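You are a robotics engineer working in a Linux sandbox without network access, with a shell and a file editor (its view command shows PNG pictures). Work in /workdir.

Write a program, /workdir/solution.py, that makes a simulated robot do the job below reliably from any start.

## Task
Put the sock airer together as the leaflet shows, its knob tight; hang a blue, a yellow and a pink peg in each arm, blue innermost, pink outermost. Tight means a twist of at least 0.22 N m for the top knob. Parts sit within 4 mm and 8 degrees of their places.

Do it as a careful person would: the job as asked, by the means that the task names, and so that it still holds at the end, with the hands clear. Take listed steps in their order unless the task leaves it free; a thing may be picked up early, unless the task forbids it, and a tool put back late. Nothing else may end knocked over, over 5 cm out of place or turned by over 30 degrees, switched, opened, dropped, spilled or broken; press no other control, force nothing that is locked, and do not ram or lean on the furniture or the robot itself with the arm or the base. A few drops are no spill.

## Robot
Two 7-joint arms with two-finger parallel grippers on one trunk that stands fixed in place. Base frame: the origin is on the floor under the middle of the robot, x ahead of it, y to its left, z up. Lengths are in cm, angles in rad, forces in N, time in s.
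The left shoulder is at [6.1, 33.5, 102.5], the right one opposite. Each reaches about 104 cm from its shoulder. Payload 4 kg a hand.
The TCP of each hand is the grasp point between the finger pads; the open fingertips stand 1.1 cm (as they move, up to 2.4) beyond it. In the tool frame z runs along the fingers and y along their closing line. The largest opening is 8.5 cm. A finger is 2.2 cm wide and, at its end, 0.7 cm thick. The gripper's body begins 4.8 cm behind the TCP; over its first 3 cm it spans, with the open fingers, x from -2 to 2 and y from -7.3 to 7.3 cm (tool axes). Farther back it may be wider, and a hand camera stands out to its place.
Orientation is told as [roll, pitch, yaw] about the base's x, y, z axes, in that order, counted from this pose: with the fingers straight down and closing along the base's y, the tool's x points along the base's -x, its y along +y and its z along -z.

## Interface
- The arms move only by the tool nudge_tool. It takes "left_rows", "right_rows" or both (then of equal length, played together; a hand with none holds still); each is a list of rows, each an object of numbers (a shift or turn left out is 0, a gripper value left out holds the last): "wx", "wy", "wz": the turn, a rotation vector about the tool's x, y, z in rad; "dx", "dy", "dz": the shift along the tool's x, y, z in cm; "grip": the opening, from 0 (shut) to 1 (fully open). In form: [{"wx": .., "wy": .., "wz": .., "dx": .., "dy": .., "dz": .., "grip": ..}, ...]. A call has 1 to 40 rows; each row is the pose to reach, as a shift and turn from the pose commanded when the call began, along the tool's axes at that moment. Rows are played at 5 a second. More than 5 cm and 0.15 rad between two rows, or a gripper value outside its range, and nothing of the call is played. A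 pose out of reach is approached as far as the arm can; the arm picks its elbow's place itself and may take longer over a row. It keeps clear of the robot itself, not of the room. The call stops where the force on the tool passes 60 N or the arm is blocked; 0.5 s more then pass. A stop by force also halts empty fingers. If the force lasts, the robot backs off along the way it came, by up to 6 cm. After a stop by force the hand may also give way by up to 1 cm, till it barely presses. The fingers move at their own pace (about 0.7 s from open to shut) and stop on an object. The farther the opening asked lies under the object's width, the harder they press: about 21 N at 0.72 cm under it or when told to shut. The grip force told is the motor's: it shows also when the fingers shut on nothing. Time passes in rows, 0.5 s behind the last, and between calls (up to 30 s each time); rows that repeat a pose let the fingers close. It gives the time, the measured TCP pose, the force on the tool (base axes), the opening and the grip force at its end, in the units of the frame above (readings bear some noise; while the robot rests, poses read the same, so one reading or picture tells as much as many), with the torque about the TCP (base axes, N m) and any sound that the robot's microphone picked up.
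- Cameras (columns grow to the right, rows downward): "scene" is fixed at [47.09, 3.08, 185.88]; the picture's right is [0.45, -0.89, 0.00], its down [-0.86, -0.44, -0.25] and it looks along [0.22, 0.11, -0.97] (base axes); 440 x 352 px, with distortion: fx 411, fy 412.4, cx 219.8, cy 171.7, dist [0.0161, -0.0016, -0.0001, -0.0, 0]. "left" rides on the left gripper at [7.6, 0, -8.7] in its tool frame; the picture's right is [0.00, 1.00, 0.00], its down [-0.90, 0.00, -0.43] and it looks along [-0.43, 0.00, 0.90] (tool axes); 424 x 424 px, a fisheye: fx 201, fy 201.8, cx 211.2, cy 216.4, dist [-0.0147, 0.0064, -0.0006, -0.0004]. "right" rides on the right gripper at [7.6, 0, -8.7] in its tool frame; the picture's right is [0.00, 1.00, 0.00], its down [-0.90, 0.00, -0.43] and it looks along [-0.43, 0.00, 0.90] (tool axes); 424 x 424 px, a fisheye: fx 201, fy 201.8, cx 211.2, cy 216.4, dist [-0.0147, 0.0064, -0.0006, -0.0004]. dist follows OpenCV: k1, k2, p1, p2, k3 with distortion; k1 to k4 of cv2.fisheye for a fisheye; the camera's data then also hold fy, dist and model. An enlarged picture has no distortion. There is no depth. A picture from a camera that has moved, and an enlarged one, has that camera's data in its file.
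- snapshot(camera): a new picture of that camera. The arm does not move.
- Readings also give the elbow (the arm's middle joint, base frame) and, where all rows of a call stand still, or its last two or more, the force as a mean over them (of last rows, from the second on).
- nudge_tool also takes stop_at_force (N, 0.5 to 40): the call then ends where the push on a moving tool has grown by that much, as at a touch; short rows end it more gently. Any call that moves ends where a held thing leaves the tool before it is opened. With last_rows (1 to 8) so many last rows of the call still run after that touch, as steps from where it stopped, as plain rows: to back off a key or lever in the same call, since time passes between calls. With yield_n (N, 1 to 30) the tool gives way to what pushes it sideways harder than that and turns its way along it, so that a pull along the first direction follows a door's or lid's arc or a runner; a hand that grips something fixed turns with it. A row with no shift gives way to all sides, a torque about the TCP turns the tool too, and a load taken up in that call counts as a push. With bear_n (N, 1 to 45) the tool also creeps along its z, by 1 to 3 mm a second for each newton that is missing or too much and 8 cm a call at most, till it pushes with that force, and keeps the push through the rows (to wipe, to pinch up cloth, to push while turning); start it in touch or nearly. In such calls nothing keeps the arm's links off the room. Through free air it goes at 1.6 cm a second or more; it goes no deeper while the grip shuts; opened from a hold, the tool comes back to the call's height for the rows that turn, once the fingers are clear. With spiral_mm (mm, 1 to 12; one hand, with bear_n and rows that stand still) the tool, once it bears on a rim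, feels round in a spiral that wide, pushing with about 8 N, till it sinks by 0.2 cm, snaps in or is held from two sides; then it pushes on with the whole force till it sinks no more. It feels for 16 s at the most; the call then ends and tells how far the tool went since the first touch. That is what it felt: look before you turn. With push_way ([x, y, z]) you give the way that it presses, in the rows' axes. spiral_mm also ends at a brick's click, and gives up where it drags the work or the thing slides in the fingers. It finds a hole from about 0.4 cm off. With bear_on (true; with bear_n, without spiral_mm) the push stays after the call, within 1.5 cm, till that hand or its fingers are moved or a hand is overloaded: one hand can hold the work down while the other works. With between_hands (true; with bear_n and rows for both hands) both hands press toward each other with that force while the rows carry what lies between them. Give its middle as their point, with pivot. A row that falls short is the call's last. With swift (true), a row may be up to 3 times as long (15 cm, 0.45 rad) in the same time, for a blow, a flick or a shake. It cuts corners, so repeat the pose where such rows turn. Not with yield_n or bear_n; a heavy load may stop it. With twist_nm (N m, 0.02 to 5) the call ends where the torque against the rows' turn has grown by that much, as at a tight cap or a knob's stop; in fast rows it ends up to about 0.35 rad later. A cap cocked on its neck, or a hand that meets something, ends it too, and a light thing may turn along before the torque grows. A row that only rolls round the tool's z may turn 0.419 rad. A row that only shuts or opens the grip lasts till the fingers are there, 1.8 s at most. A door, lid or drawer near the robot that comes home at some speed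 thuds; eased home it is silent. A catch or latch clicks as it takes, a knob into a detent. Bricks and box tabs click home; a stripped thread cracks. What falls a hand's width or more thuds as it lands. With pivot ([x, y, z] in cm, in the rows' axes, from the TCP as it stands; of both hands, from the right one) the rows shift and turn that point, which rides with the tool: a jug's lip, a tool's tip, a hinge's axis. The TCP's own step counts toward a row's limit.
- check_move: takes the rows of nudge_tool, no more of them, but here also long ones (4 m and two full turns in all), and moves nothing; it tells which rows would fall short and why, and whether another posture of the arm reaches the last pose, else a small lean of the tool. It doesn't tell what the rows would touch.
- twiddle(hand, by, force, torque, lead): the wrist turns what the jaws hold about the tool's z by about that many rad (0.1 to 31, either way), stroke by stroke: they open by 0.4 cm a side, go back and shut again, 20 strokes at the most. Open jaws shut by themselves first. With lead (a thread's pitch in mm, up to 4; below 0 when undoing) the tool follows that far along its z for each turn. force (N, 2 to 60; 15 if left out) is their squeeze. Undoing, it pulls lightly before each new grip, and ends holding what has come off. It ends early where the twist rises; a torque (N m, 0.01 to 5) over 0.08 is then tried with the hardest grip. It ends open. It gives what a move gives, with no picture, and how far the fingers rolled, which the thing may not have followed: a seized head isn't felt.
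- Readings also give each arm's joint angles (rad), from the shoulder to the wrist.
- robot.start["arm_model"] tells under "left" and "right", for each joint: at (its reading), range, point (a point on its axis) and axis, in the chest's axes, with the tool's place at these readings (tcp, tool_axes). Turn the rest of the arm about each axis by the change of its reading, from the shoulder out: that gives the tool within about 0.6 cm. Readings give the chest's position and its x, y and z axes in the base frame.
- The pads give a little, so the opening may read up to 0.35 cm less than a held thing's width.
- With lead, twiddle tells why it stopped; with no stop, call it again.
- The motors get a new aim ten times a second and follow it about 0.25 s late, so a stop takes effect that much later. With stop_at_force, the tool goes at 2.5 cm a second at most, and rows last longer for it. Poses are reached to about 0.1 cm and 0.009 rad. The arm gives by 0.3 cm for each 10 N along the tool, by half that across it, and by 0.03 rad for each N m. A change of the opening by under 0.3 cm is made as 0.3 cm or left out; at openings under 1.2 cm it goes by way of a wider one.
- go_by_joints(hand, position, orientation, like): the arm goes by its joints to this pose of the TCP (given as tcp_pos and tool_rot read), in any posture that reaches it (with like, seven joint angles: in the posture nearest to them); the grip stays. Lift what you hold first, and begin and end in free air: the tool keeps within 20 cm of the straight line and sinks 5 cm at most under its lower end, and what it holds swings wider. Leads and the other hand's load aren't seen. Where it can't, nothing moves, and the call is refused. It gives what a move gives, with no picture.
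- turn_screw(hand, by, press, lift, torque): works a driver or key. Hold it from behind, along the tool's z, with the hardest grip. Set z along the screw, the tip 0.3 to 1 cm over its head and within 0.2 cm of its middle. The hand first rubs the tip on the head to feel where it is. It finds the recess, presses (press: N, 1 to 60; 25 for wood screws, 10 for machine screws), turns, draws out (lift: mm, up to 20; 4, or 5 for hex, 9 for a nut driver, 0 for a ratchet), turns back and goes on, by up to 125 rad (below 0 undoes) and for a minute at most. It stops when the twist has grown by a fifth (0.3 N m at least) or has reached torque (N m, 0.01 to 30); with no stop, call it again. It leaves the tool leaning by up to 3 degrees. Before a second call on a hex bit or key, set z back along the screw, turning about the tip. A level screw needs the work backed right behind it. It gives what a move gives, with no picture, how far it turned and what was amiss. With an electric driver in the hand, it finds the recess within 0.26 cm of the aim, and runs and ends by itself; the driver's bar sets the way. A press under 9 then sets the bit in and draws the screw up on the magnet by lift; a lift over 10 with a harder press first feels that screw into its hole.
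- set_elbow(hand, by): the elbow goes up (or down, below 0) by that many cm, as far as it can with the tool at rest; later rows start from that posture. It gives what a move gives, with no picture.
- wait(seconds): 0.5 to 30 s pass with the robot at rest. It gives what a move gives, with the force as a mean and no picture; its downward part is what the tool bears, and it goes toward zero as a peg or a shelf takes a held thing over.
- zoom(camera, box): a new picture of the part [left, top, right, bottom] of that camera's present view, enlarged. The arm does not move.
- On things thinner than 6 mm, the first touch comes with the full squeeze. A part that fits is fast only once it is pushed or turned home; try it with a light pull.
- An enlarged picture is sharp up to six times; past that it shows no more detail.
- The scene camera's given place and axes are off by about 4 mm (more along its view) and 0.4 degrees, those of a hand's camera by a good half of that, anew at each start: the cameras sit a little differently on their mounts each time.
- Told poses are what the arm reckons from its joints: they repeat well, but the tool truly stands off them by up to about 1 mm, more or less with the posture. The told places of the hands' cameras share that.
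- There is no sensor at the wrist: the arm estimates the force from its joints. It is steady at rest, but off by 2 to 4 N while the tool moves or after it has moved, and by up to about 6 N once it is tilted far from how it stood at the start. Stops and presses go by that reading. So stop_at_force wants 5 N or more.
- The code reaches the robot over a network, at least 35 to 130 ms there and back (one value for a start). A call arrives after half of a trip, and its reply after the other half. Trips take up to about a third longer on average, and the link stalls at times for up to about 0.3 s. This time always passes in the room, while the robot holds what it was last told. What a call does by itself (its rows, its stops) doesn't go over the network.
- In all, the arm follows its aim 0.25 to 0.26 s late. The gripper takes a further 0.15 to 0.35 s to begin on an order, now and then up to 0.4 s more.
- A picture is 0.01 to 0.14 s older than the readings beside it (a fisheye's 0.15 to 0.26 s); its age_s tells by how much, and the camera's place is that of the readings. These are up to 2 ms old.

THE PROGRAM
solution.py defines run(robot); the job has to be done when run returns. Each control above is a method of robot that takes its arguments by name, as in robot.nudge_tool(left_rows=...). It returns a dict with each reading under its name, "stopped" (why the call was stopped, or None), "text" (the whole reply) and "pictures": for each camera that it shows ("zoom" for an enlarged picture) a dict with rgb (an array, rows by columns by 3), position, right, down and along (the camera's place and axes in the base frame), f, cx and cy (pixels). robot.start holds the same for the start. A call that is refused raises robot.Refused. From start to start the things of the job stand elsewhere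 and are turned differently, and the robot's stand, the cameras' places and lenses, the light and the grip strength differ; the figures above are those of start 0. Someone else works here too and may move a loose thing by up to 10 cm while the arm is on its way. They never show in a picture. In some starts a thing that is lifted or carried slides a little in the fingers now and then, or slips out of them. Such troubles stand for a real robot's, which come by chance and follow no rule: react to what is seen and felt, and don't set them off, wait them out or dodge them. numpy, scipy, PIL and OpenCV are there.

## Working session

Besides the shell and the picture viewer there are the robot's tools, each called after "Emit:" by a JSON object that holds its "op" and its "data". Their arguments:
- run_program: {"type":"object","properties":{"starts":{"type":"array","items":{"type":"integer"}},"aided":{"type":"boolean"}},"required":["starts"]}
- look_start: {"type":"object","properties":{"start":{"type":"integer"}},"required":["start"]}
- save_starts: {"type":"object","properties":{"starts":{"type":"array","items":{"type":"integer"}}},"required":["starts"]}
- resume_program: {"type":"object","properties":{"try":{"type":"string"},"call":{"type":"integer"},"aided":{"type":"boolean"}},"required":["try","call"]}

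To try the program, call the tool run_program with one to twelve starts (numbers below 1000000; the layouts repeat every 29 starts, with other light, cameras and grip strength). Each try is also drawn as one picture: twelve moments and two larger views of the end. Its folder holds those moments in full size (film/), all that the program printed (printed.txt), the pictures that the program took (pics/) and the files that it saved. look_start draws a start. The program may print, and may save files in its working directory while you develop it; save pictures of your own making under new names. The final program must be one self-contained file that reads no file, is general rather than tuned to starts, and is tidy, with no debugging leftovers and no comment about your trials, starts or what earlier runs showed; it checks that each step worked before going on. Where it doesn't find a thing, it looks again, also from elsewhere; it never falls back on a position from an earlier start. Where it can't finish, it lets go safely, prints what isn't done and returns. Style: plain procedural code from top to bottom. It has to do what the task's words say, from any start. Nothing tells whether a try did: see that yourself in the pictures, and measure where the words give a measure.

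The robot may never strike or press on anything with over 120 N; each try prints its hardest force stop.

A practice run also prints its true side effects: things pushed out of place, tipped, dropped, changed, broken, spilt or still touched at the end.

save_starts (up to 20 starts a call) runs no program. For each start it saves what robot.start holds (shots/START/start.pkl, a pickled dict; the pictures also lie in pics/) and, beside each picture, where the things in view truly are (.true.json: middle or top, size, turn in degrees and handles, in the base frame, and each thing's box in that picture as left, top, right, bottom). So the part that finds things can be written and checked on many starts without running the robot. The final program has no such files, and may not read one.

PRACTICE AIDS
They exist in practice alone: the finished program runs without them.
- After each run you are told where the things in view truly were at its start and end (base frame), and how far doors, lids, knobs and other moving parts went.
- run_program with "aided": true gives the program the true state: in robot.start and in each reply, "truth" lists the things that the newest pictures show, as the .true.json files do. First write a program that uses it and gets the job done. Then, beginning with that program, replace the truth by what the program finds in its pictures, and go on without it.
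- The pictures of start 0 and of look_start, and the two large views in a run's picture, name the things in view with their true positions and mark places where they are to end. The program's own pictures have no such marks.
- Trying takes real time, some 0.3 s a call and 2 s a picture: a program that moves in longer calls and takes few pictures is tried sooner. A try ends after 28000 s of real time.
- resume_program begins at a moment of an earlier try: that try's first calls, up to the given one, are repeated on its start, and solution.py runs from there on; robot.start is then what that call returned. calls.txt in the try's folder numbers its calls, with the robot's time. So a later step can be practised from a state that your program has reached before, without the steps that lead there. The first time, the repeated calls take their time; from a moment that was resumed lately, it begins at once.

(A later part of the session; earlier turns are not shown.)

```bash
cd /workdir && ls && wc -l src/* && cat src/00_head.py src/10_models.py src/12_parts.py
```

```text
dev
pics
runs
shots
solution.py
src
start0
  163 src/00_head.py
   47 src/10_models.py
  114 src/12_parts.py
  171 src/20_fit.py
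  259 src/30_robot.py
  280 src/40_survey.py
  268 src/50_plan.py
  205 src/60_move.py
  438 src/70_act.py
 1945 total
"""Builds the sock airer: post, hub, four arms, knob, then the blue, yellow and pink pegs.

Parts are found by colour in the scene camera and measured by fitting their edges in the
hand cameras. Lengths are in cm; a pose is a 4 x 4 matrix in the base frame.
"""
import collections
import itertools

import cv2
import numpy as np
from scipy.spatial.transform import Rotation

HANDS = ("left", "right")
OTHER = {"left": "right", "right": "left"}
X, Y, Z = np.eye(3)
DOWN = np.diag([-1.0, 1.0, -1.0])
DEG = np.pi / 180
NO_BOXES = np.zeros((0, 15))

SIDE = {"left": 1, "right": -1}
SHOULDER = {hand: np.array([6.1, 33.5 * SIDE[hand], 102.5]) for hand in HANDS}
UPPER_ARM, FOREARM, WRIST_TO_TOOL = 42.1, 31.4, 30.95
STRETCH = 71.3
GIVE = 0.08  # how far the arm yields to each newton
FULL_OPENING = 8.5
TABLE = 72.0
BOARD = TABLE + 0.9

# What is known of the robot and of the things on the table.
state = {}
Match = collections.namedtuple("Match", "evidence share pose")


class Setback(Exception):
    """A step did not work; the caller looks again and tries anew."""


# ---------------------------------------------------------------- geometry

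def unit(v):
    v = np.asarray(v, float)
    return v / (np.linalg.norm(v, axis=-1, keepdims=True) + 1e-12)


def length(v):
    return np.linalg.norm(v, axis=-1)


def turn(vector):
    return cv2.Rodrigues(np.asarray(vector, float))[0]


def turn_vector(rotation):
    return Rotation.from_matrix(rotation).as_rotvec()


def turn_onto(a, b):
    """The shortest turn, as a vector, that takes direction a to direction b."""
    axis = np.cross(a, b)
    return unit(axis) * np.arctan2(length(axis), a @ b)


def pose(position=(0, 0, 0), rotation=np.eye(3)):
    result = np.eye(4)
    result[:3, :3] = rotation
    result[:3, 3] = position
    return result


def spin(angle):
    return pose(rotation=turn(Z * angle))


def inverse(poses):
    return np.linalg.inv(poses)


def shifted(poses, offset):
    result = np.array(poses)
    result[..., :3, 3] += offset
    return result


def apply(frame, points):
    return np.asarray(points, float) @ frame[:3, :3].T + frame[:3, 3]


def turned_about(frame, vector, where):
    """A pose, turned about a frame's origin by a vector in that frame's axes."""
    return frame @ pose(rotation=turn(vector)) @ inverse(frame) @ where


def blend(a, b, share):
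    rotation = a[:3, :3] @ turn(share * turn_vector(a[:3, :3].T @ b[:3, :3]))
    return pose(a[:3, 3] + share * (b[:3, 3] - a[:3, 3]), rotation)


def apart(a, b):
    """Distance and angle between two poses."""
    cosine = (np.trace(a[:3, :3].T @ b[:3, :3]) - 1) / 2
    return length(a[:3, 3] - b[:3, 3]), np.arccos(np.clip(cosine, -1, 1))


def boxes(*spans):
    """Boxes from (x0, x1, y0, y1, z0, z1); each is a row of middle, half sizes and axes."""
    spans = np.array(spans, float).reshape(-1, 3, 2)
    half = np.abs(spans[..., 1] - spans[..., 0]) / 2
    return np.c_[spans.mean(2), half, np.tile(np.eye(3).ravel(), (len(spans), 1))]


def placed(frames, solids):
    """The boxes moved into a frame, or into each of several."""
    frames = np.reshape(frames, (-1, 4, 4))
    turns = frames[:, :3, :3].transpose(0, 2, 1)
    middles = solids[:, :3] @ turns + frames[:, None, :3, 3]
    axes = solids[:, 6:].reshape(-1, 3) @ turns
    return np.c_[middles.reshape(-1, 3), np.tile(solids[:, 3:6], (len(frames), 1)), axes.reshape(-1, 9)]


def grown(solids, margin):
    return np.c_[solids[:, :3], solids[:, 3:6] + margin, solids[:, 6:]]


def corners(solids):
    signs = np.array(list(itertools.product((-1, 1), repeat=3)))
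    return solids[:, None, :3] + (signs * solids[:, None, 3:6]) @ solids[:, 6:].reshape(-1, 3, 3)


def gaps(first, second, enough):
    """For each of the first boxes, its least gap to the second ones; below 0 where they overlap."""
    if len(first) > 2000:
        return np.concatenate([gaps(some, second, enough) for some in np.array_split(first, len(first) // 1000)])
    offsets = first[None, :, :3] - second[:, None, :3]
    local = offsets @ second[:, 6:].reshape(-1, 3, 3).transpose(0, 2, 1)
    rough = length(np.maximum(np.abs(local) - second[:, None, 3:6], 0)) - length(first[:, 3:6])
    j, i = np.nonzero(rough < enough)
    a, b = first[i, 6:].reshape(-1, 3, 3), second[j, 6:].reshape(-1, 3, 3)
    axes = np.concatenate([a, b, unit(np.cross(a[:, :, None], b[:, None]).reshape(-1, 9, 3))], 1)
    spaces = np.abs(axes @ offsets[j, i, :, None])
    spaces -= np.abs(axes @ a.transpose(0, 2, 1)) @ first[i, 3:6, None]
    spaces -= np.abs(axes @ b.transpose(0, 2, 1)) @ second[j, 3:6, None]
    result = np.full(len(first), float(enough))
    np.minimum.at(result, i, np.where(length(axes) > 0.5, spaces[..., 0], -np.inf).max(1))
    return result


def clearance(first, second, enough=4.0):
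    return gaps(first, second, enough).min(initial=enough)


def hidden(points, eye, solids):
    """Which of the points have a box between them and the eye."""
    if not len(solids) or not len(points):
        return np.zeros(len(points), bool)
    axes = solids[:, 6:].reshape(-1, 3, 3).transpose(0, 2, 1)
    start = (points[None] - solids[:, None, :3]) @ axes
    way = (eye - points)[None] @ axes + 1e-9
    reach = solids[:, None, 3:6] / np.abs(way)
    enter = (-start / way - reach).max(2)
    leave = (-start / way + reach).min(2)
    return ((enter < leave) & (leave > 0) & (enter < 1)).any(0)


# ---------------------------------------------------------------- shapes of the parts

def rectangle(half_x, half_y, z, x=0.0, y=0.0):
    return np.array([(1, -1, 0), (1, 1, 0), (-1, 1, 0), (-1, -1, 0)]) * (half_x, half_y, 0) + (x, y, z)


def circle(radius, z, count=24, lobes=0.0):
    angles = (np.arange(count) + 0.5) * 2 * np.pi / count
    radii = radius + lobes * np.cos(6 * angles)
    return np.c_[radii * np.cos(angles), radii * np.sin(angles), np.full(count, z)]


def edge(start, end, face_a, face_b, rounding):
    """Samples of one edge; each is a row of point, stretch of edge, both faces' normals and rounding."""
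    size = length(end - start)
    count = max(int(round(4.5 * size ** 0.65)), 1) if size > 0.6 else 1
    points = start + (end - start) * ((np.arange(count) + 0.8) / (count + 0.6))[:, None]
    return np.c_[points, np.tile(np.r_[(end - start) / count, face_a, face_b, rounding], (count, 1))]


def loft(rings, rounding=0.0, ribs=True, skip=()):
    """The edges of a body that joins the rings, lowest first, less the rings in skip."""
    rings = np.array(rings)
    nexts = np.roll(rings, -1, 1)
    walls = unit(np.cross(nexts[:-1] - rings[:-1], rings[1:] - rings[:-1]))
    faces = np.concatenate([[walls[0] * 0 - Z], walls, [walls[0] * 0 + Z]])
    edges = []
    for level, corner in np.ndindex(rings.shape[:2]):
        here = rings[level, corner]
        if level not in skip:
            edges.append(edge(here, nexts[level, corner], *faces[level:level + 2, corner], rounding))
        if ribs and level < len(walls):
            sides = walls[level, corner - 1], walls[level, corner]
            edges.append(edge(here, rings[level + 1, corner], *sides, rounding))
    return np.concatenate(edges)


def rim(ring, face):
    """The edges of a hole's mouth."""
    return np.concatenate([edge(a, b, face, face, 0.0) for a, b in zip(ring, np.roll(ring, -1, 0))])


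def block(half_x, half_y, low, high, rounding=0.0, x=0.0, y=0.0, skip=()):
    rings = [rectangle(half_x - rounding, half_y - rounding, z, x, y) for z in (low + rounding, high - rounding)]
    return loft(rings, rounding, skip=skip)


def shape(edges, solids, inset=0.05):
    """A part's edges, the boxes that it fills, and slightly smaller ones that block the view."""
    edges = np.concatenate(edges)
    middle = (edges[:, :3].min(0) + edges[:, :3].max(0)) / 2
    return {"edges": edges, "solids": solids, "core": grown(solids, -inset), "middle": middle,
            "radius": length(edges[:, :3] - middle).max()}


def foot_shape():
    disc = loft([circle(7.0, 0.5, 60), circle(7.0, 1.3, 60)], 0.5, ribs=False)
    edges = [disc, block(1.59, 1.59, 2.2, 5.2, skip=(0,)), rim(rectangle(0.83, 0.83, 5.2), Z)]
    plates = [placed(spin(angle), boxes((-7, 7, -2.9, 2.9, 0, 1.8))) for angle in np.arange(4) * np.pi / 4]
    result = shape(edges, np.concatenate([boxes((-1.6, 1.6, -1.6, 1.6, 0, 5.2))] + plates))
    return {**result, "core": result["core"][:1]}


def post_shape():
    body = loft([rectangle(0.62, 0.62, 0), rectangle(0.8, 0.8, 0.3), rectangle(0.8, 0.8, 13.5)])
    spigot = loft([rectangle(0.5, 0.5, 13.5), rectangle(0.5, 0.5, 15.3), rectangle(0.39, 0.39, 15.7)], skip=(0,))
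    stud = loft([rectangle(0.001, 0.001, 15.8), rectangle(0.001, 0.001, 17.7)], 0.38, skip=(0, 1))
    crown = loft([circle(0.38, 17, 12), circle(0.38, 17.8, 12), circle(0.3, 17.9, 12)], ribs=False, skip=(0,))
    solids = boxes((-0.8, 0.8, -0.8, 0.8, 0.2, 13.5), (-0.5, 0.5, -0.5, 0.5, 13, 15.3),
                   (-0.32, 0.32, -0.32, 0.32, 15, 17.9))
    return shape([body, rim(rectangle(0.5, 0.5, 13.5), Z), spigot, stud, crown], solids)


def hub_shape():
    holes = [(0.51, 0, 0), (0.53, 1.9, 0), (0.53, -1.9, 0), (0.53, 0, 1.9), (0.53, 0, -1.9)]
    rims = [rim(rectangle(half, half, 1.1 * side, x, y), side * Z) for half, x, y in holes for side in (1, -1)]
    return shape([block(2.8, 2.8, -1.1, 1.1)] + rims, boxes((-2.8, 2.8, -2.8, 2.8, -1.1, 1.1)))


def arm_shape():
    rims = [rim(rectangle(0.75, 0.5, 0.4 * side, x), side * Z) for x in SLOTS.values() for side in (1, -1)]
    rings = [rectangle(half, half, z, TENON) for half, z in ((0.4, -2.4), (0.51, -2.15), (0.51, -0.4))]
    solids = boxes((-6.8, 6.8, -1.1, 1.1, -0.4, 0.4), (TENON - 0.5, TENON + 0.5, -0.5, 0.5, -2.3, 0))
    return shape([block(6.8, 1.1, -0.4, 0.4, 0.08), loft(rings, skip=(2,))] + rims, solids)


def knob_shape():
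    base = loft([circle(2.0, z, 48, 0.09) for z in (0, 1)], ribs=False, skip=(1,))
    top = loft([circle(1.9, z, 48, 0.09) for z in (0, 1.5)], 0.1, ribs=False, skip=(0,))
    flanks = loft([circle(1.85, z, 48, 0.09) for z in (0, 1.45)], 0.15, skip=(0, 1))
    plates = [placed(spin(angle), boxes((-1.05, 1.05, -1.9, 1.9, 0, 1.6))) for angle in np.arange(3) * np.pi / 3]
    return shape([base, top, flanks, rim(circle(0.5, 0, 12), -Z)], np.concatenate(plates + [boxes((-1, 1, -1, 1, 0, 2.2))]), 0.2)


def peg_shape():
    shank = loft([rectangle(0.54, 0.45, -6), rectangle(0.7, 0.45, -5.05), rectangle(0.7, 0.45, -1.4)], skip=(1, 2))
    solids = boxes((-1, 1, -0.7, 0.7, -1.4, 0), (-0.65, 0.65, -0.45, 0.45, -6, 0))
    return shape([block(1, 0.7, -1.4, 0, 0.22), shank], solids, 0.12)


def blocks_shape(*spans):
    edges = [block((x1 - x0) / 2, (y1 - y0) / 2, z0, z1, 0, (x0 + x1) / 2, (y0 + y1) / 2)
             for x0, x1, y0, y1, z0, z1 in spans]
    return shape(edges, boxes(*spans))


def fingers_shape():
    """The outline of the open gripper as its camera sees it."""
    lines = np.array([[(-1.1, 4.285, -2.6), (-1.1, 4.285, 0.5)], [(1.1, 4.95, -2.6), (1.1, 4.95, 0.5)],
                      [(1.03, 4.4, 0.85), (1.03, 5.01, 0.85)], [(-0.6, 4.285, 1.1), (0.6, 4.285, 1.1)],
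                      [(0.886, 0.8, -4.8), (0.886, 1.5, -4.8)], [(-1.7, 4.73, -2.55), (-1.7, 3.33, -4.1)]])
    return shape([edge(a, b, X, -X, 0) for a, b in np.r_[lines, lines * (1, -1, 1)]], NO_BOXES)


def joined(pieces):
    """One shape from pairs of a shape and its pose."""
    edges = [np.c_[apply(where, model["edges"][:, :3]),
                   (model["edges"][:, 3:12].reshape(-1, 3, 3) @ where[:3, :3].T).reshape(-1, 9),
                   model["edges"][:, 12]] for model, where in pieces]
    return shape(edges, np.concatenate([placed(where, model["core"]) for model, where in pieces]), 0)


SLOTS = {"blue": -1.8, "yellow": 1.7, "pink": 5.2}
TENON = -6.1
SHAPES = {"foot": foot_shape(), "post": post_shape(), "hub": hub_shape(), "arm": arm_shape(),
          "knob": knob_shape(), "peg": peg_shape(), "fingers": fingers_shape(),
          "stand": blocks_shape((-1.8, 1.8, -1.8, 1.8, 0, 1.7)),
          "board": blocks_shape((-13, 13, -3.7, 29.2, -0.9, 0), (-12.25, 12.25, -1.5, 1.5, 0, 1.95),
                                (-6.85, -5.95, 5.25, 15.15, 0, 2.4), (0.25, 1.15, 5.25, 15.15, 0, 2.4))}
SHAPES["hub on post"] = joined([(SHAPES["hub"], np.eye(4)), (SHAPES["post"], pose(-14.6 * Z))])
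HOLDERS = {"peg": [pose((4.2 * k - 10.5, 0, 6)) for k in range(6)], "post": [pose((5, 22.7, 0))]}


def fingertip(opening):
    """How far the fingertips stand beyond the tool's point."""
    return 1.1 + 0.93 * (np.sqrt(5.71 ** 2 - (opening / 2 - 0.49) ** 2) - 4.30)


def hand_solids(opening, closed=None):
    """The gripper as boxes in the tool's frame; with closed, all that it sweeps as it comes and shuts that far."""
    closed, back = (opening, 0) if closed is None else (closed, 6)
    inner, outer, tip = closed / 2, opening / 2, fingertip(closed)
    finger = boxes((-0.8, 0.8, inner, outer + 0.7, tip - 1, tip),
                   (-1.1, 1.1, inner, outer + 0.7, tip - 3.8, tip - 0.3),
                   (-0.75, 0.75, inner, outer + 1.35, tip - 4.8, tip - 0.75),
                   (-1.9, 1.9, inner, outer + 3.05, tip - 7.5, tip - 4.3))
    body = boxes((-2, 2, -6.6, 6.6, -9.5 - back, -4.8), (-3.8, 3.8, -4.3, 4.3, -15, -6.5),
                 (-4.7, 4.7, -4.7, 4.7, -35, -15), (-5.7, -3, -2, 2, -11 - back, -6.3),
                 (6.7, 10.1, -1.4, 1.4, -12 - back, -8.3), (3, 8.5, -4.6, 4.6, -19 - back, -12))
    return np.concatenate([finger, placed(spin(np.pi), finger), body])


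def finger_screens(opening):
    """What the gripper hides from its own camera."""
    inner, tip = opening / 2, fingertip(opening)
    finger = boxes((-1.15, 1.15, inner + 0.1, inner + 0.8, tip - 4, tip + 0.05),
                   (-0.8, 0.8, inner + 0.1, inner + 1.4, tip - 4.8, tip - 0.6),
                   (-1.9, 1.9, inner + 0.1, inner + 3.05, tip - 7.5, tip - 4.6))
    return np.concatenate([finger, placed(spin(np.pi), finger), boxes((-2, 2, -6.6, 6.6, -9.5, -5.35))])
```

```bash
cd /workdir && cat src/20_fit.py src/30_robot.py
```

```text
# ---------------------------------------------------------------- measuring in pictures

def project(view, points):
    local = (points - view["pose"][:3, 3]) @ view["pose"][:3, :3]
    return local[..., :2] / np.maximum(local[..., 2:], 0.1) * view["f"] + view["centre"]


def sample(image, pixels):
    pixels = pixels.astype(np.float32)
    return cv2.remap(image, pixels[..., 0], pixels[..., 1], cv2.INTER_LINEAR, borderMode=cv2.BORDER_REPLICATE)


def in_picture(view, pixels, margin=2):
    return ((pixels > margin) & (pixels < np.array(view["rgb"].shape[1::-1]) - 1 - margin)).all(-1)


def visible_edges(model, where, view):
    """Edge samples that the view shows: points, pixels, outward normals, outline flags, lengths in pixels."""
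    eye = apply(inverse(where), view["pose"][:3, 3])
    points, along, face_a, face_b, rounding = np.split(model["edges"], [3, 6, 9, 12], 1)
    sight = unit(eye - points)
    facing = np.sort(np.c_[(face_a * sight).sum(1), (face_b * sight).sum(1)], 1)
    outline = facing[:, 0] < 0
    outward = unit(np.cross(along, sight))
    outward *= np.where((outward * (face_a + face_b)).sum(1, keepdims=True) < 0, -1, 1)
    points = points + rounding * np.where(outline[:, None], outward, unit(face_a + face_b))
    keep = (facing[:, 1] > 0) & (outline | (rounding[:, 0] < 0.11) & (facing[:, 0] > 0.12))
    keep &= length(np.cross(unit(along), sight)) > 0.1
    pixels = project(view, apply(where, points))
    keep &= in_picture(view, pixels)
    keep[keep] = ~hidden(points[keep], eye, model["core"])
    keep[keep] = ~hidden(apply(where, points[keep]), view["pose"][:3, 3], view["blockers"])
    points, pixels = points[keep], pixels[keep]
    tangent = project(view, apply(where, points + along[keep])) - pixels
    normals = unit(np.c_[-tangent[:, 1], tangent[:, 0]])
    beyond = project(view, apply(where, points + 0.01 * outward[keep])) - pixels
    normals *= np.sign((normals * beyond).sum(1, keepdims=True))
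    return points, pixels, normals, outline[keep], length(tangent)


def nearest_edges(image, pixels, normals, reach):
    """For each pixel, how far along its normal the likeliest image edge lies, and its strength."""
    step = 0.5 if reach < 5 else 1.0
    offsets = np.arange(-reach - 2, reach + 2.1, step)
    line = pixels[:, None] + offsets[:, None] * normals[:, None]
    aside = np.c_[-normals[:, 1], normals[:, 0]][:, None]
    profile = sum(sample(image, line + k * aside) for k in (-2, 0, 2)) / 3
    slope = length(profile[:, 2:] - profile[:, :-2]) / (2 * step)
    left, peak, right = slope[:, :-2], slope[:, 1:-1], slope[:, 2:]
    strength = peak ** 2 / (peak ** 2 + 12) * ((peak >= left) & (peak > right))
    liking = strength * np.sqrt(peak) * np.exp(-(1.5 * offsets[2:-2] / reach) ** 2)
    best = np.arange(len(pixels)), liking.argmax(1)
    between = (right - left)[best] / (2 * np.maximum((2 * peak - left - right)[best], 1e-3))
    return offsets[2:-2][best[1]] + step * np.clip(between, -1, 1), strength[best]


def nudged(where, change):
    return where @ pose(change[:3], turn(change[3:]))


def pixel_scale(view, point):
    return view["f"] / max((point - view["pose"][:3, 3]) @ view["pose"][:3, 2], 1)


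def fit(model, where, view, expected, slack, about, reaches):
    """Moves the model onto the edges in the view.

    slack tells how far it may be from the expected pose: three shifts and three turns in the frame about.
    """
    firmness = np.diag(1 / np.square(slack))
    for reach in reaches:
        points, pixels, normals = visible_edges(model, where, view)[:3]
        if len(points) < 8:
            break
        points = apply(where, points)
        slopes = [project(view, points + 0.001 * axis) - pixels for axis in about[:3, :3].T]
        by_shift = np.stack([(slope * normals).sum(1) for slope in slopes], 1) * 1000
        rows = np.c_[by_shift, np.cross(apply(inverse(about), points), by_shift)]
        offsets, strengths = nearest_edges(view["rgb"], pixels, normals, reach)
        back = inverse(about) @ expected @ inverse(where) @ about
        pull = firmness @ np.r_[back[:3, 3], turn_vector(back[:3, :3])]
        change = np.zeros(6)
        for scale in (0.8, 0.4, 0.25, 0.25):
            weights = strengths / (1 + ((offsets - rows @ change) / (scale * reach)) ** 2) ** 2 * 0.5 / reach
            change = np.linalg.solve((rows.T * weights) @ rows + firmness, (rows.T * weights) @ offsets + pull)
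        where = nudged(about, change) @ inverse(about) @ where
    return where


GREY = [(0, 0.7, 0, 0.18), (0, -0.5, 0, 0.15), (1, -0.35, 0, 0.1), (-1, 0.35, 0, 0.1)]
# Each colour is a set of bounds on log(green / red), log(blue / red) and log(green).
COLOURS = {"mint": [(1, 0, 0, -0.06), (1, -0.6, 0, -0.09)], "blue": [(0, 0.5, 0, -0.14)],
           "pink": [(-1, 0, 0, -0.14), (-1.35, 1, 0, -0.06)], "brown": [(0, -0.7, 0, -0.36)],
           "yellow": [(1.15, -0.5, 0, -0.19), (0, -0.5, 0, -0.25)], "any": [(0, 0, 0, 1)],
           "white": GREY + [(0, 0, 0.3, -1.27)], "dark": GREY + [(0, 0, -0.3, 1.48)]}


def chroma(rgb):
    red, green, blue = np.moveaxis(np.log(rgb + 4), -1, 0)
    return np.stack([green - red, blue - red, green], -1)


def tinted(view, colour, leeway=0.0):
    """The view's picture with a fourth layer that tells, from 0 to 1, where it has that colour."""
    bounds = np.array(COLOURS[colour], np.float32)
    if "chroma" not in view:
        view["chroma"] = chroma(view["rgb"])
    margin = np.min([view["chroma"] @ bound[:3] + bound[3] for bound in bounds], 0)
    return np.dstack([view["rgb"], np.clip((margin + leeway) / 0.08 + 0.5, 0, 1)])


def rated(model, where, view, layers):
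    """A pose with the share of the model's edges that the view confirms, and their net length."""
    _, pixels, normals, outline, lengths = visible_edges(model, where, view)
    if len(pixels) < 8:
        return Match(-np.inf, 0.0, where)
    offsets, strengths = nearest_edges(view["rgb"], pixels, normals, 2.5)
    inside, outside = sample(layers, np.array([pixels - 3 * normals, pixels + 3 * normals]))[..., 3]
    found = strengths * np.exp(-(offsets / 1.5) ** 2)
    found *= 0.2 + 0.8 * np.where(outline, inside, np.maximum(inside, outside))
    # Edges that fall on one another in the picture count once.
    pixels = pixels + offsets[:, None] * normals
    between = pixels[:, None] - pixels
    across = (between * normals).sum(2)
    along = np.abs((between * normals[:, ::-1] * (-1, 1)).sum(2))
    overlap = np.exp(-(across / 3) ** 2) * np.maximum(1 - along / lengths, 0) * (normals @ normals.T) ** 4
    weights = lengths / overlap.sum(1) / pixel_scale(view, apply(where, model["middle"]))
    evidence = weights @ (found - np.where(outline, 0.4, 0.25))
    weights *= np.where(outline, 1, 0.5)
    return Match(evidence, weights @ found / (weights.sum() + 1.5), where)


def slid(model, guess, view, layers, span):
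    """The guess, shifted across the view to where colour and contrast suit it best, and a score."""
    _, pixels, normals, outline, _ = visible_edges(model, guess, view)
    if outline.sum() < 8:
        return guess, 0.0
    scale = pixel_scale(view, apply(guess, model["middle"]))
    grain = np.clip(span / 7, 0.1, 0.35)
    steps = np.arange(-round(span / grain), round(span / grain) + 1) * grain
    shifts = np.stack(np.meshgrid(steps, steps), -1).reshape(-1, 1, 2)
    pixels, normals = (values[outline][::outline.sum() // 70 + 1] for values in (pixels, normals))
    inside, outside = (sample(layers, pixels + scale * (shifts + side * grain * normals)) for side in (-1, 1))
    contrast = np.square(inside - outside)[..., :3].sum(-1)
    scores = (inside[..., 3] * (1 - 0.5 * outside[..., 3]) * contrast / (contrast + 400)).mean(1)
    return shifted(guess, view["pose"][:3, :2] @ shifts[scores.argmax(), 0]), scores.max()


def locate(model, guesses, view, layers, span, slack, about=None):
    """The match near one of the guesses that the view bears out best."""
    def frame(where):
        return pose(apply(where, model["middle"])) if about is None else about

    def settled(start, guess):
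        reach = np.clip(0.45 * pixel_scale(view, apply(start, model["middle"])), 6, 12)
        where = fit(model, start, view, guess, slack, frame(start), (reach, 0.7 * reach, 4, 2.5, 2))
        return rated(model, where, view, layers), guess

    rough = sorted(((*slid(model, guess, view, layers, span), guess) for guess in guesses), key=lambda r: -r[1])
    results = [settled(start, guess) for start, _, guess in rough[:16]] + [settled(guesses[0], guesses[0])]
    chance = np.random.default_rng(0)
    scatter = np.minimum(slack, (0.15, 0.15, 0.3, 0.15, 0.15, 0.05))
    for kept, rounds in ((4, 3), (1, 6)):
        results = sorted(results, key=lambda result: -result[0].evidence)[:kept]
        for k in list(range(len(results))) * rounds:
            match, guess = results[k]
            jolt = nudged(frame(match.pose), chance.normal(size=6) * scatter) @ inverse(frame(match.pose))
            results[k] = max(results[k], settled(jolt @ match.pose, guess), key=lambda result: result[0].evidence)
    return results[0][0]


# ---------------------------------------------------------------- the robot

def call(name, **arguments):
    try:
        reply = getattr(state["robot"], name)(**arguments)
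    except state["robot"].Refused as refusal:
        raise Setback(f"the robot refused: {refusal}") from refusal
    if "left_tcp_pos" in reply:
        state["reading"] = reply
    return reply


def reading(hand, name):
    return np.array(state["reading"][f"{hand}_{name}"], float)


def tool(hand):
    rotation = Rotation.from_euler("xyz", reading(hand, "tool_rot")).as_matrix()
    return pose(reading(hand, "tcp_pos"), rotation @ DOWN)


def posture(hand, poses):
    """With the elbow up: the span from shoulder to wrist, the wrist's bend, its downward part, and its roll."""
    wrist = wrist_of(hand, poses)
    span = length(wrist)
    across = unit(np.cross(wrist, Z))
    cosine = np.clip((span ** 2 + FOREARM ** 2 - UPPER_ARM ** 2) / (2 * span * FOREARM), -1, 1)[..., None]
    forearm = cosine * unit(wrist) - np.sqrt(1 - cosine ** 2) * np.cross(across, unit(wrist))
    local = np.stack([np.cross(across, forearm), across, forearm], -2) @ poses[..., :3, :3]
    twist = np.arctan2(local[..., 1, 0] - local[..., 0, 1], local[..., 0, 0] + local[..., 1, 1])
    swivel = np.arctan2(-local[..., 1, 2], np.abs(local[..., 0, 2]) + 0.2)
    roll = (twist - swivel + np.pi) % (2 * np.pi) - np.pi
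    return span, np.arccos(np.clip(local[..., 2, 2], -1, 1)), -local[..., 0, 2], roll


def strain(hand, poses):
    """How awkward tool poses are for the arm; infinite where they are out of its reach."""
    span, bend, downward, roll = posture(hand, poses)
    cost = (np.maximum(span - 64, 0) / 7) ** 2 + (roll / 2.5) ** 4 + (np.maximum(bend - 1.6, 0) / 0.35) ** 2
    cost = cost + 1.5 * np.clip((0.4 - downward) / 0.4, 0, 1) * np.clip((1.2 - bend) / 0.8, 0, 1)
    return np.where((span < STRETCH) & (span > 31) & (bend < 1.95) & (np.abs(roll) < 2.75), cost, np.inf)


def wrist_of(hand, poses):
    return poses[..., :3, 3] - WRIST_TO_TOOL * poses[..., :3, 2] - SHOULDER[hand]


def drawn_in(hand, goal):
    """The pose, shifted toward the shoulder as far as the arm's length asks."""
    wrist = wrist_of(hand, goal)
    excess = length(wrist[:2]) - np.sqrt(STRETCH ** 2 - 1 - wrist[2] ** 2)
    return shifted(goal, -max(excess, 0) * unit(wrist * (1, 1, 0)))


def sweep(hand, start, goal, long_way=False):
    """Closely spaced poses that take the wrist round the shoulder; the tool may roll the long way."""
    wrists = [wrist_of(hand, end) for end in (start, goal)]
    headings = [np.arctan2(wrist[1], wrist[0]) for wrist in wrists]
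    first, last = (turn(-Z * heading) @ end[:3, :3] for heading, end in zip(headings, (start, goal)))
    swing = turn_onto(first[:, 2], last[:, 2])
    roll = turn_vector((turn(swing) @ first).T @ last)[2]
    if long_way:
        roll -= np.copysign(2 * np.pi, roll)
    turning = np.hypot(length(swing), roll) + abs(headings[1] - headings[0])
    path = []
    for share in np.linspace(0, 1, int(max(apart(start, goal)[0], turning / 0.033)) + 2):
        heading, radius, height = np.array([headings, [length(wrist[:2]) for wrist in wrists],
                                            [start[2, 3], goal[2, 3]]]) @ (1 - share, share)
        rotation = turn(Z * heading) @ turn(share * swing) @ first @ turn(share * roll * Z)
        position = SHOULDER[hand] + turn(Z * heading) @ X * radius + WRIST_TO_TOOL * rotation[:, 2]
        path.append(drawn_in(hand, pose([*position[:2], height], rotation)))
    return [start] + path[1:-1] + [goal]


def thinned(path):
    """As few of the poses as the limits on a row allow."""
    kept = [path[0]]
    for here, following in zip(path[1:], path[2:]):
        distance, angle = apart(kept[-1], following)
        if distance > 4.1 or angle > 0.135:
            kept.append(here)
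    return kept[1:] + [path[-1]]


def steps(start, goal, step):
    distance, angle = apart(start, goal)
    count = int(max(distance / step, angle / 0.1)) + 1
    return [blend(start, goal, (k + 1) / count) for k in range(count)]


def rows_for(hand, path):
    moves = [inverse(state["aim"][hand]) @ goal for goal in path]
    values = [np.r_[turn_vector(move[:3, :3]), move[:3, 3]].tolist() for move in moves]
    return {f"{hand}_rows": [dict(zip(("wx", "wy", "wz", "dx", "dy", "dz"), row)) for row in values]}


def follow(hand, path, **options):
    """Plays the poses; tells whether the tool got to the last one. A lost load is a setback."""
    while path:
        part = list(itertools.takewhile(lambda goal: apart(state["aim"][hand], goal)[1] < 2.8, path[:40]))
        path = path[len(part):]
        stopped = call("nudge_tool", **rows_for(hand, part), **options)["stopped"]
        distance, angle = apart(part[-1], tool(hand))
        leeway = 1 + GIVE * options.get("stop_at_force", 0)
        arrived = not stopped and distance < leeway and angle < 0.08 * leeway
        state["aim"][hand] = part[-1] if arrived else tool(hand)
        check_load(hand)
        if not arrived:
            return False
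    return True


def check_load(hand):
    """Keeps track of a held part."""
    load = state["load"][hand]
    if load:
        load["part"]["pose"] = tool(hand) @ load["hold"]
    if load and reading(hand, "opening") < load["width"] - 0.6:
        state["load"][hand] = None
        lose(load["part"])
        raise Setback(f"the {load['part']['name']} left the {hand} hand")


def glide(hand, path):
    """Follows poses through free air and comes to rest."""
    if not follow(hand, path + path[-1:] * 3):
        raise Setback(f"the {hand} hand did not get where it was sent")
    distance, angle = apart(state["aim"][hand], tool(hand))
    share = 1.0 if distance > 0.13 or angle > 0.01 else 0.3
    state["aim"][hand] = blend(state["aim"][hand], tool(hand), share)


def slide(hand, goal, step=2.5):
    glide(hand, steps(state["aim"][hand], goal, step))


def press(hand, goal, force, step=0.4):
    """Moves straight toward a pose until the push has grown by force, and then eases off."""
    if follow(hand, steps(state["aim"][hand], goal, step) + [goal], stop_at_force=force):
        if apart(goal, tool(hand))[0] > 0.25:
            follow(hand, [tool(hand)] * 2)


def grip(hand, opening):
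    if abs(reading(hand, "opening") - opening) > 0.25:
        call("nudge_tool", **{f"{hand}_rows": [{"grip": float(np.clip(opening / FULL_OPENING, 0, 1))}]})


def told_pose(picture):
    axes = np.array([picture["right"], picture["down"], picture["along"]]).T
    return pose(picture["position"], Rotation.from_matrix(axes).as_matrix())


def camera_pose(camera):
    told = state["mount"][camera] if camera == "scene" else tool(camera) @ state["mount"][camera]
    return told @ state["correction"][camera]


def zoom_box(camera, rays):
    """The part of the camera's own picture that holds the rays, or None."""
    lens = state["lens"][camera]
    angles = np.arctan2(length(rays[:, :2]), rays[:, 2])
    radii = angles if lens.get("model") == "fisheye" else np.tan(np.minimum(angles, 1.3))
    pixels = lens["f"] * radii[:, None] * unit(rays[:, :2]) + (lens["cx"], lens["cy"])
    low = np.maximum(np.floor(pixels.min(0)) - 1, 0)
    high = np.minimum(np.ceil(pixels.max(0)) + 2, lens["rgb"].shape[1::-1])
    return [int(v) for v in (*low, *high)] if (high - low).min() >= 12 else None


def enlargement(camera, to_rays, columns, rows):
    """Those columns and rows of a view, from one enlarged picture; not a number where it shows nothing."""
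    size = columns[1] - columns[0], rows[1] - rows[0]
    box = zoom_box(camera, np.array([(u, v, 1) for u in np.linspace(*columns, 3)
                                     for v in np.linspace(*rows, 3)]) @ to_rays.T)
    if not box:
        return np.full((size[1], size[0], 3), np.nan)
    picture = call("zoom", camera=camera, box=box)["pictures"]["zoom"]
    lens = np.c_[picture["f"] * X, picture["f"] * Y, [picture["cx"], picture["cy"], 1]]
    warp = lens @ to_rays @ np.c_[X, Y, [columns[0], rows[0], 1]]
    return cv2.warpPerspective(picture["rgb"].astype(np.float32), warp, size, borderValue=(np.nan,) * 3,
                               flags=cv2.INTER_LINEAR | cv2.WARP_INVERSE_MAP)


def look(camera, centre, radius, scale=None):
    """A view round a point, from one enlargement.

    With a scale, in pixels to the cm, it is put together from several, and faces straight down where it can.
    """
    size = 400 if scale is None else int(2 * radius * scale)
    eye = camera_pose(camera)
    sight = centre - eye[:3, 3]
    along = -Z if scale and unit(sight)[2] < -0.75 else unit(sight)
    tilt = pose(rotation=turn(turn_onto(Z, along @ eye[:3, :3])))
    f = size / (2 * radius) * (sight @ along)
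    view = {"pose": eye @ tilt, "f": f, "centre": np.zeros(2), "camera": camera, "blockers": NO_BOXES}
    view["centre"] = size / 2 - project(view, centre)
    to_rays = tilt[:3, :3] @ inverse(np.c_[f * X, f * Y, [*view["centre"], 1]])
    canvas = np.full((size, size, 3), (150, 125, 95), np.float32)
    cuts = np.linspace(0, size, int(np.ceil(size / 400)) + 1).astype(int)
    tiles = list(itertools.product(zip(cuts, cuts[1:]), repeat=2)) if size > 400 else []
    for count, (columns, rows) in enumerate([((0, size), (0, size))] + tiles):
        fresh = enlargement(camera, to_rays, columns, rows)
        seen = np.isfinite(fresh[..., 0])
        if seen.any():
            patch = canvas[slice(*rows), slice(*columns)]
            exposure = np.median((patch[seen] + 1) / (fresh[seen] + 1), 0) if count else 1
            patch[seen] = fresh[seen] * exposure
    view["rgb"] = cv2.GaussianBlur(canvas, (0, 0), 0.7) * state["gains"][camera]
    return view


def wake(robot):
    state.clear()
    state.update(robot=robot, reading=robot.start, lens={}, mount={}, correction={}, gains={})
    state.update(aim={hand: tool(hand) for hand in HANDS}, load=dict.fromkeys(HANDS))
    for camera in ("scene",) + HANDS:
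        picture = robot.start["pictures"].get(camera) or call("snapshot", camera=camera)["pictures"][camera]
        base = np.eye(4) if camera == "scene" else tool(camera)
        state["lens"][camera] = picture
        state["mount"][camera] = inverse(base) @ told_pose(picture)
        state["correction"][camera] = np.eye(4)
        state["gains"][camera] = np.ones(3, np.float32)


def facing(position, heading, lean=0.0):
    """A tool pose with the camera on the side of heading, and the fingers leaning that way."""
    return pose(position, turn(Z * (heading + np.pi)) @ turn(Y * lean) @ DOWN)


def heading_of(hand, point):
    return np.arctan2(point[1] - SHOULDER[hand][1], point[0] - SHOULDER[hand][0])


def swing_over(hand, goal):
    """Goes to a pose by the joints, into the plain posture with the elbow up."""
    like = [-SIDE[hand] * heading_of(hand, goal[:3, 3] - WRIST_TO_TOOL * goal[:3, 2]), 0.4, 0, 1.6, 0, 1.1,
            float(posture(hand, goal)[3])]
    angles = Rotation.from_matrix(goal[:3, :3] @ DOWN).as_euler("xyz")
    call("go_by_joints", hand=hand, position=goal[:3, 3].tolist(), orientation=angles.tolist(), like=like)
    call("wait", seconds=0.5)
    state["aim"][hand] = tool(hand)
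    check_load(hand)


def table_middle():
    eye = camera_pose("scene")
    return eye[:3, 3] + eye[:3, 2] * (TABLE - eye[2, 3]) / eye[2, 2]


def rest_pose(hand, outward=85 * DEG):
    heading = heading_of(hand, table_middle()) + SIDE[hand] * outward
    return facing(SHOULDER[hand] + turn(Z * heading) @ (29, 0, 4), heading)


def viewpoint(hand, point):
    """A pose from which the hand's camera overlooks the table round a point."""
    return drawn_in(hand, facing([*point[:2], 98], heading_of(hand, point), 28 * DEG))
```

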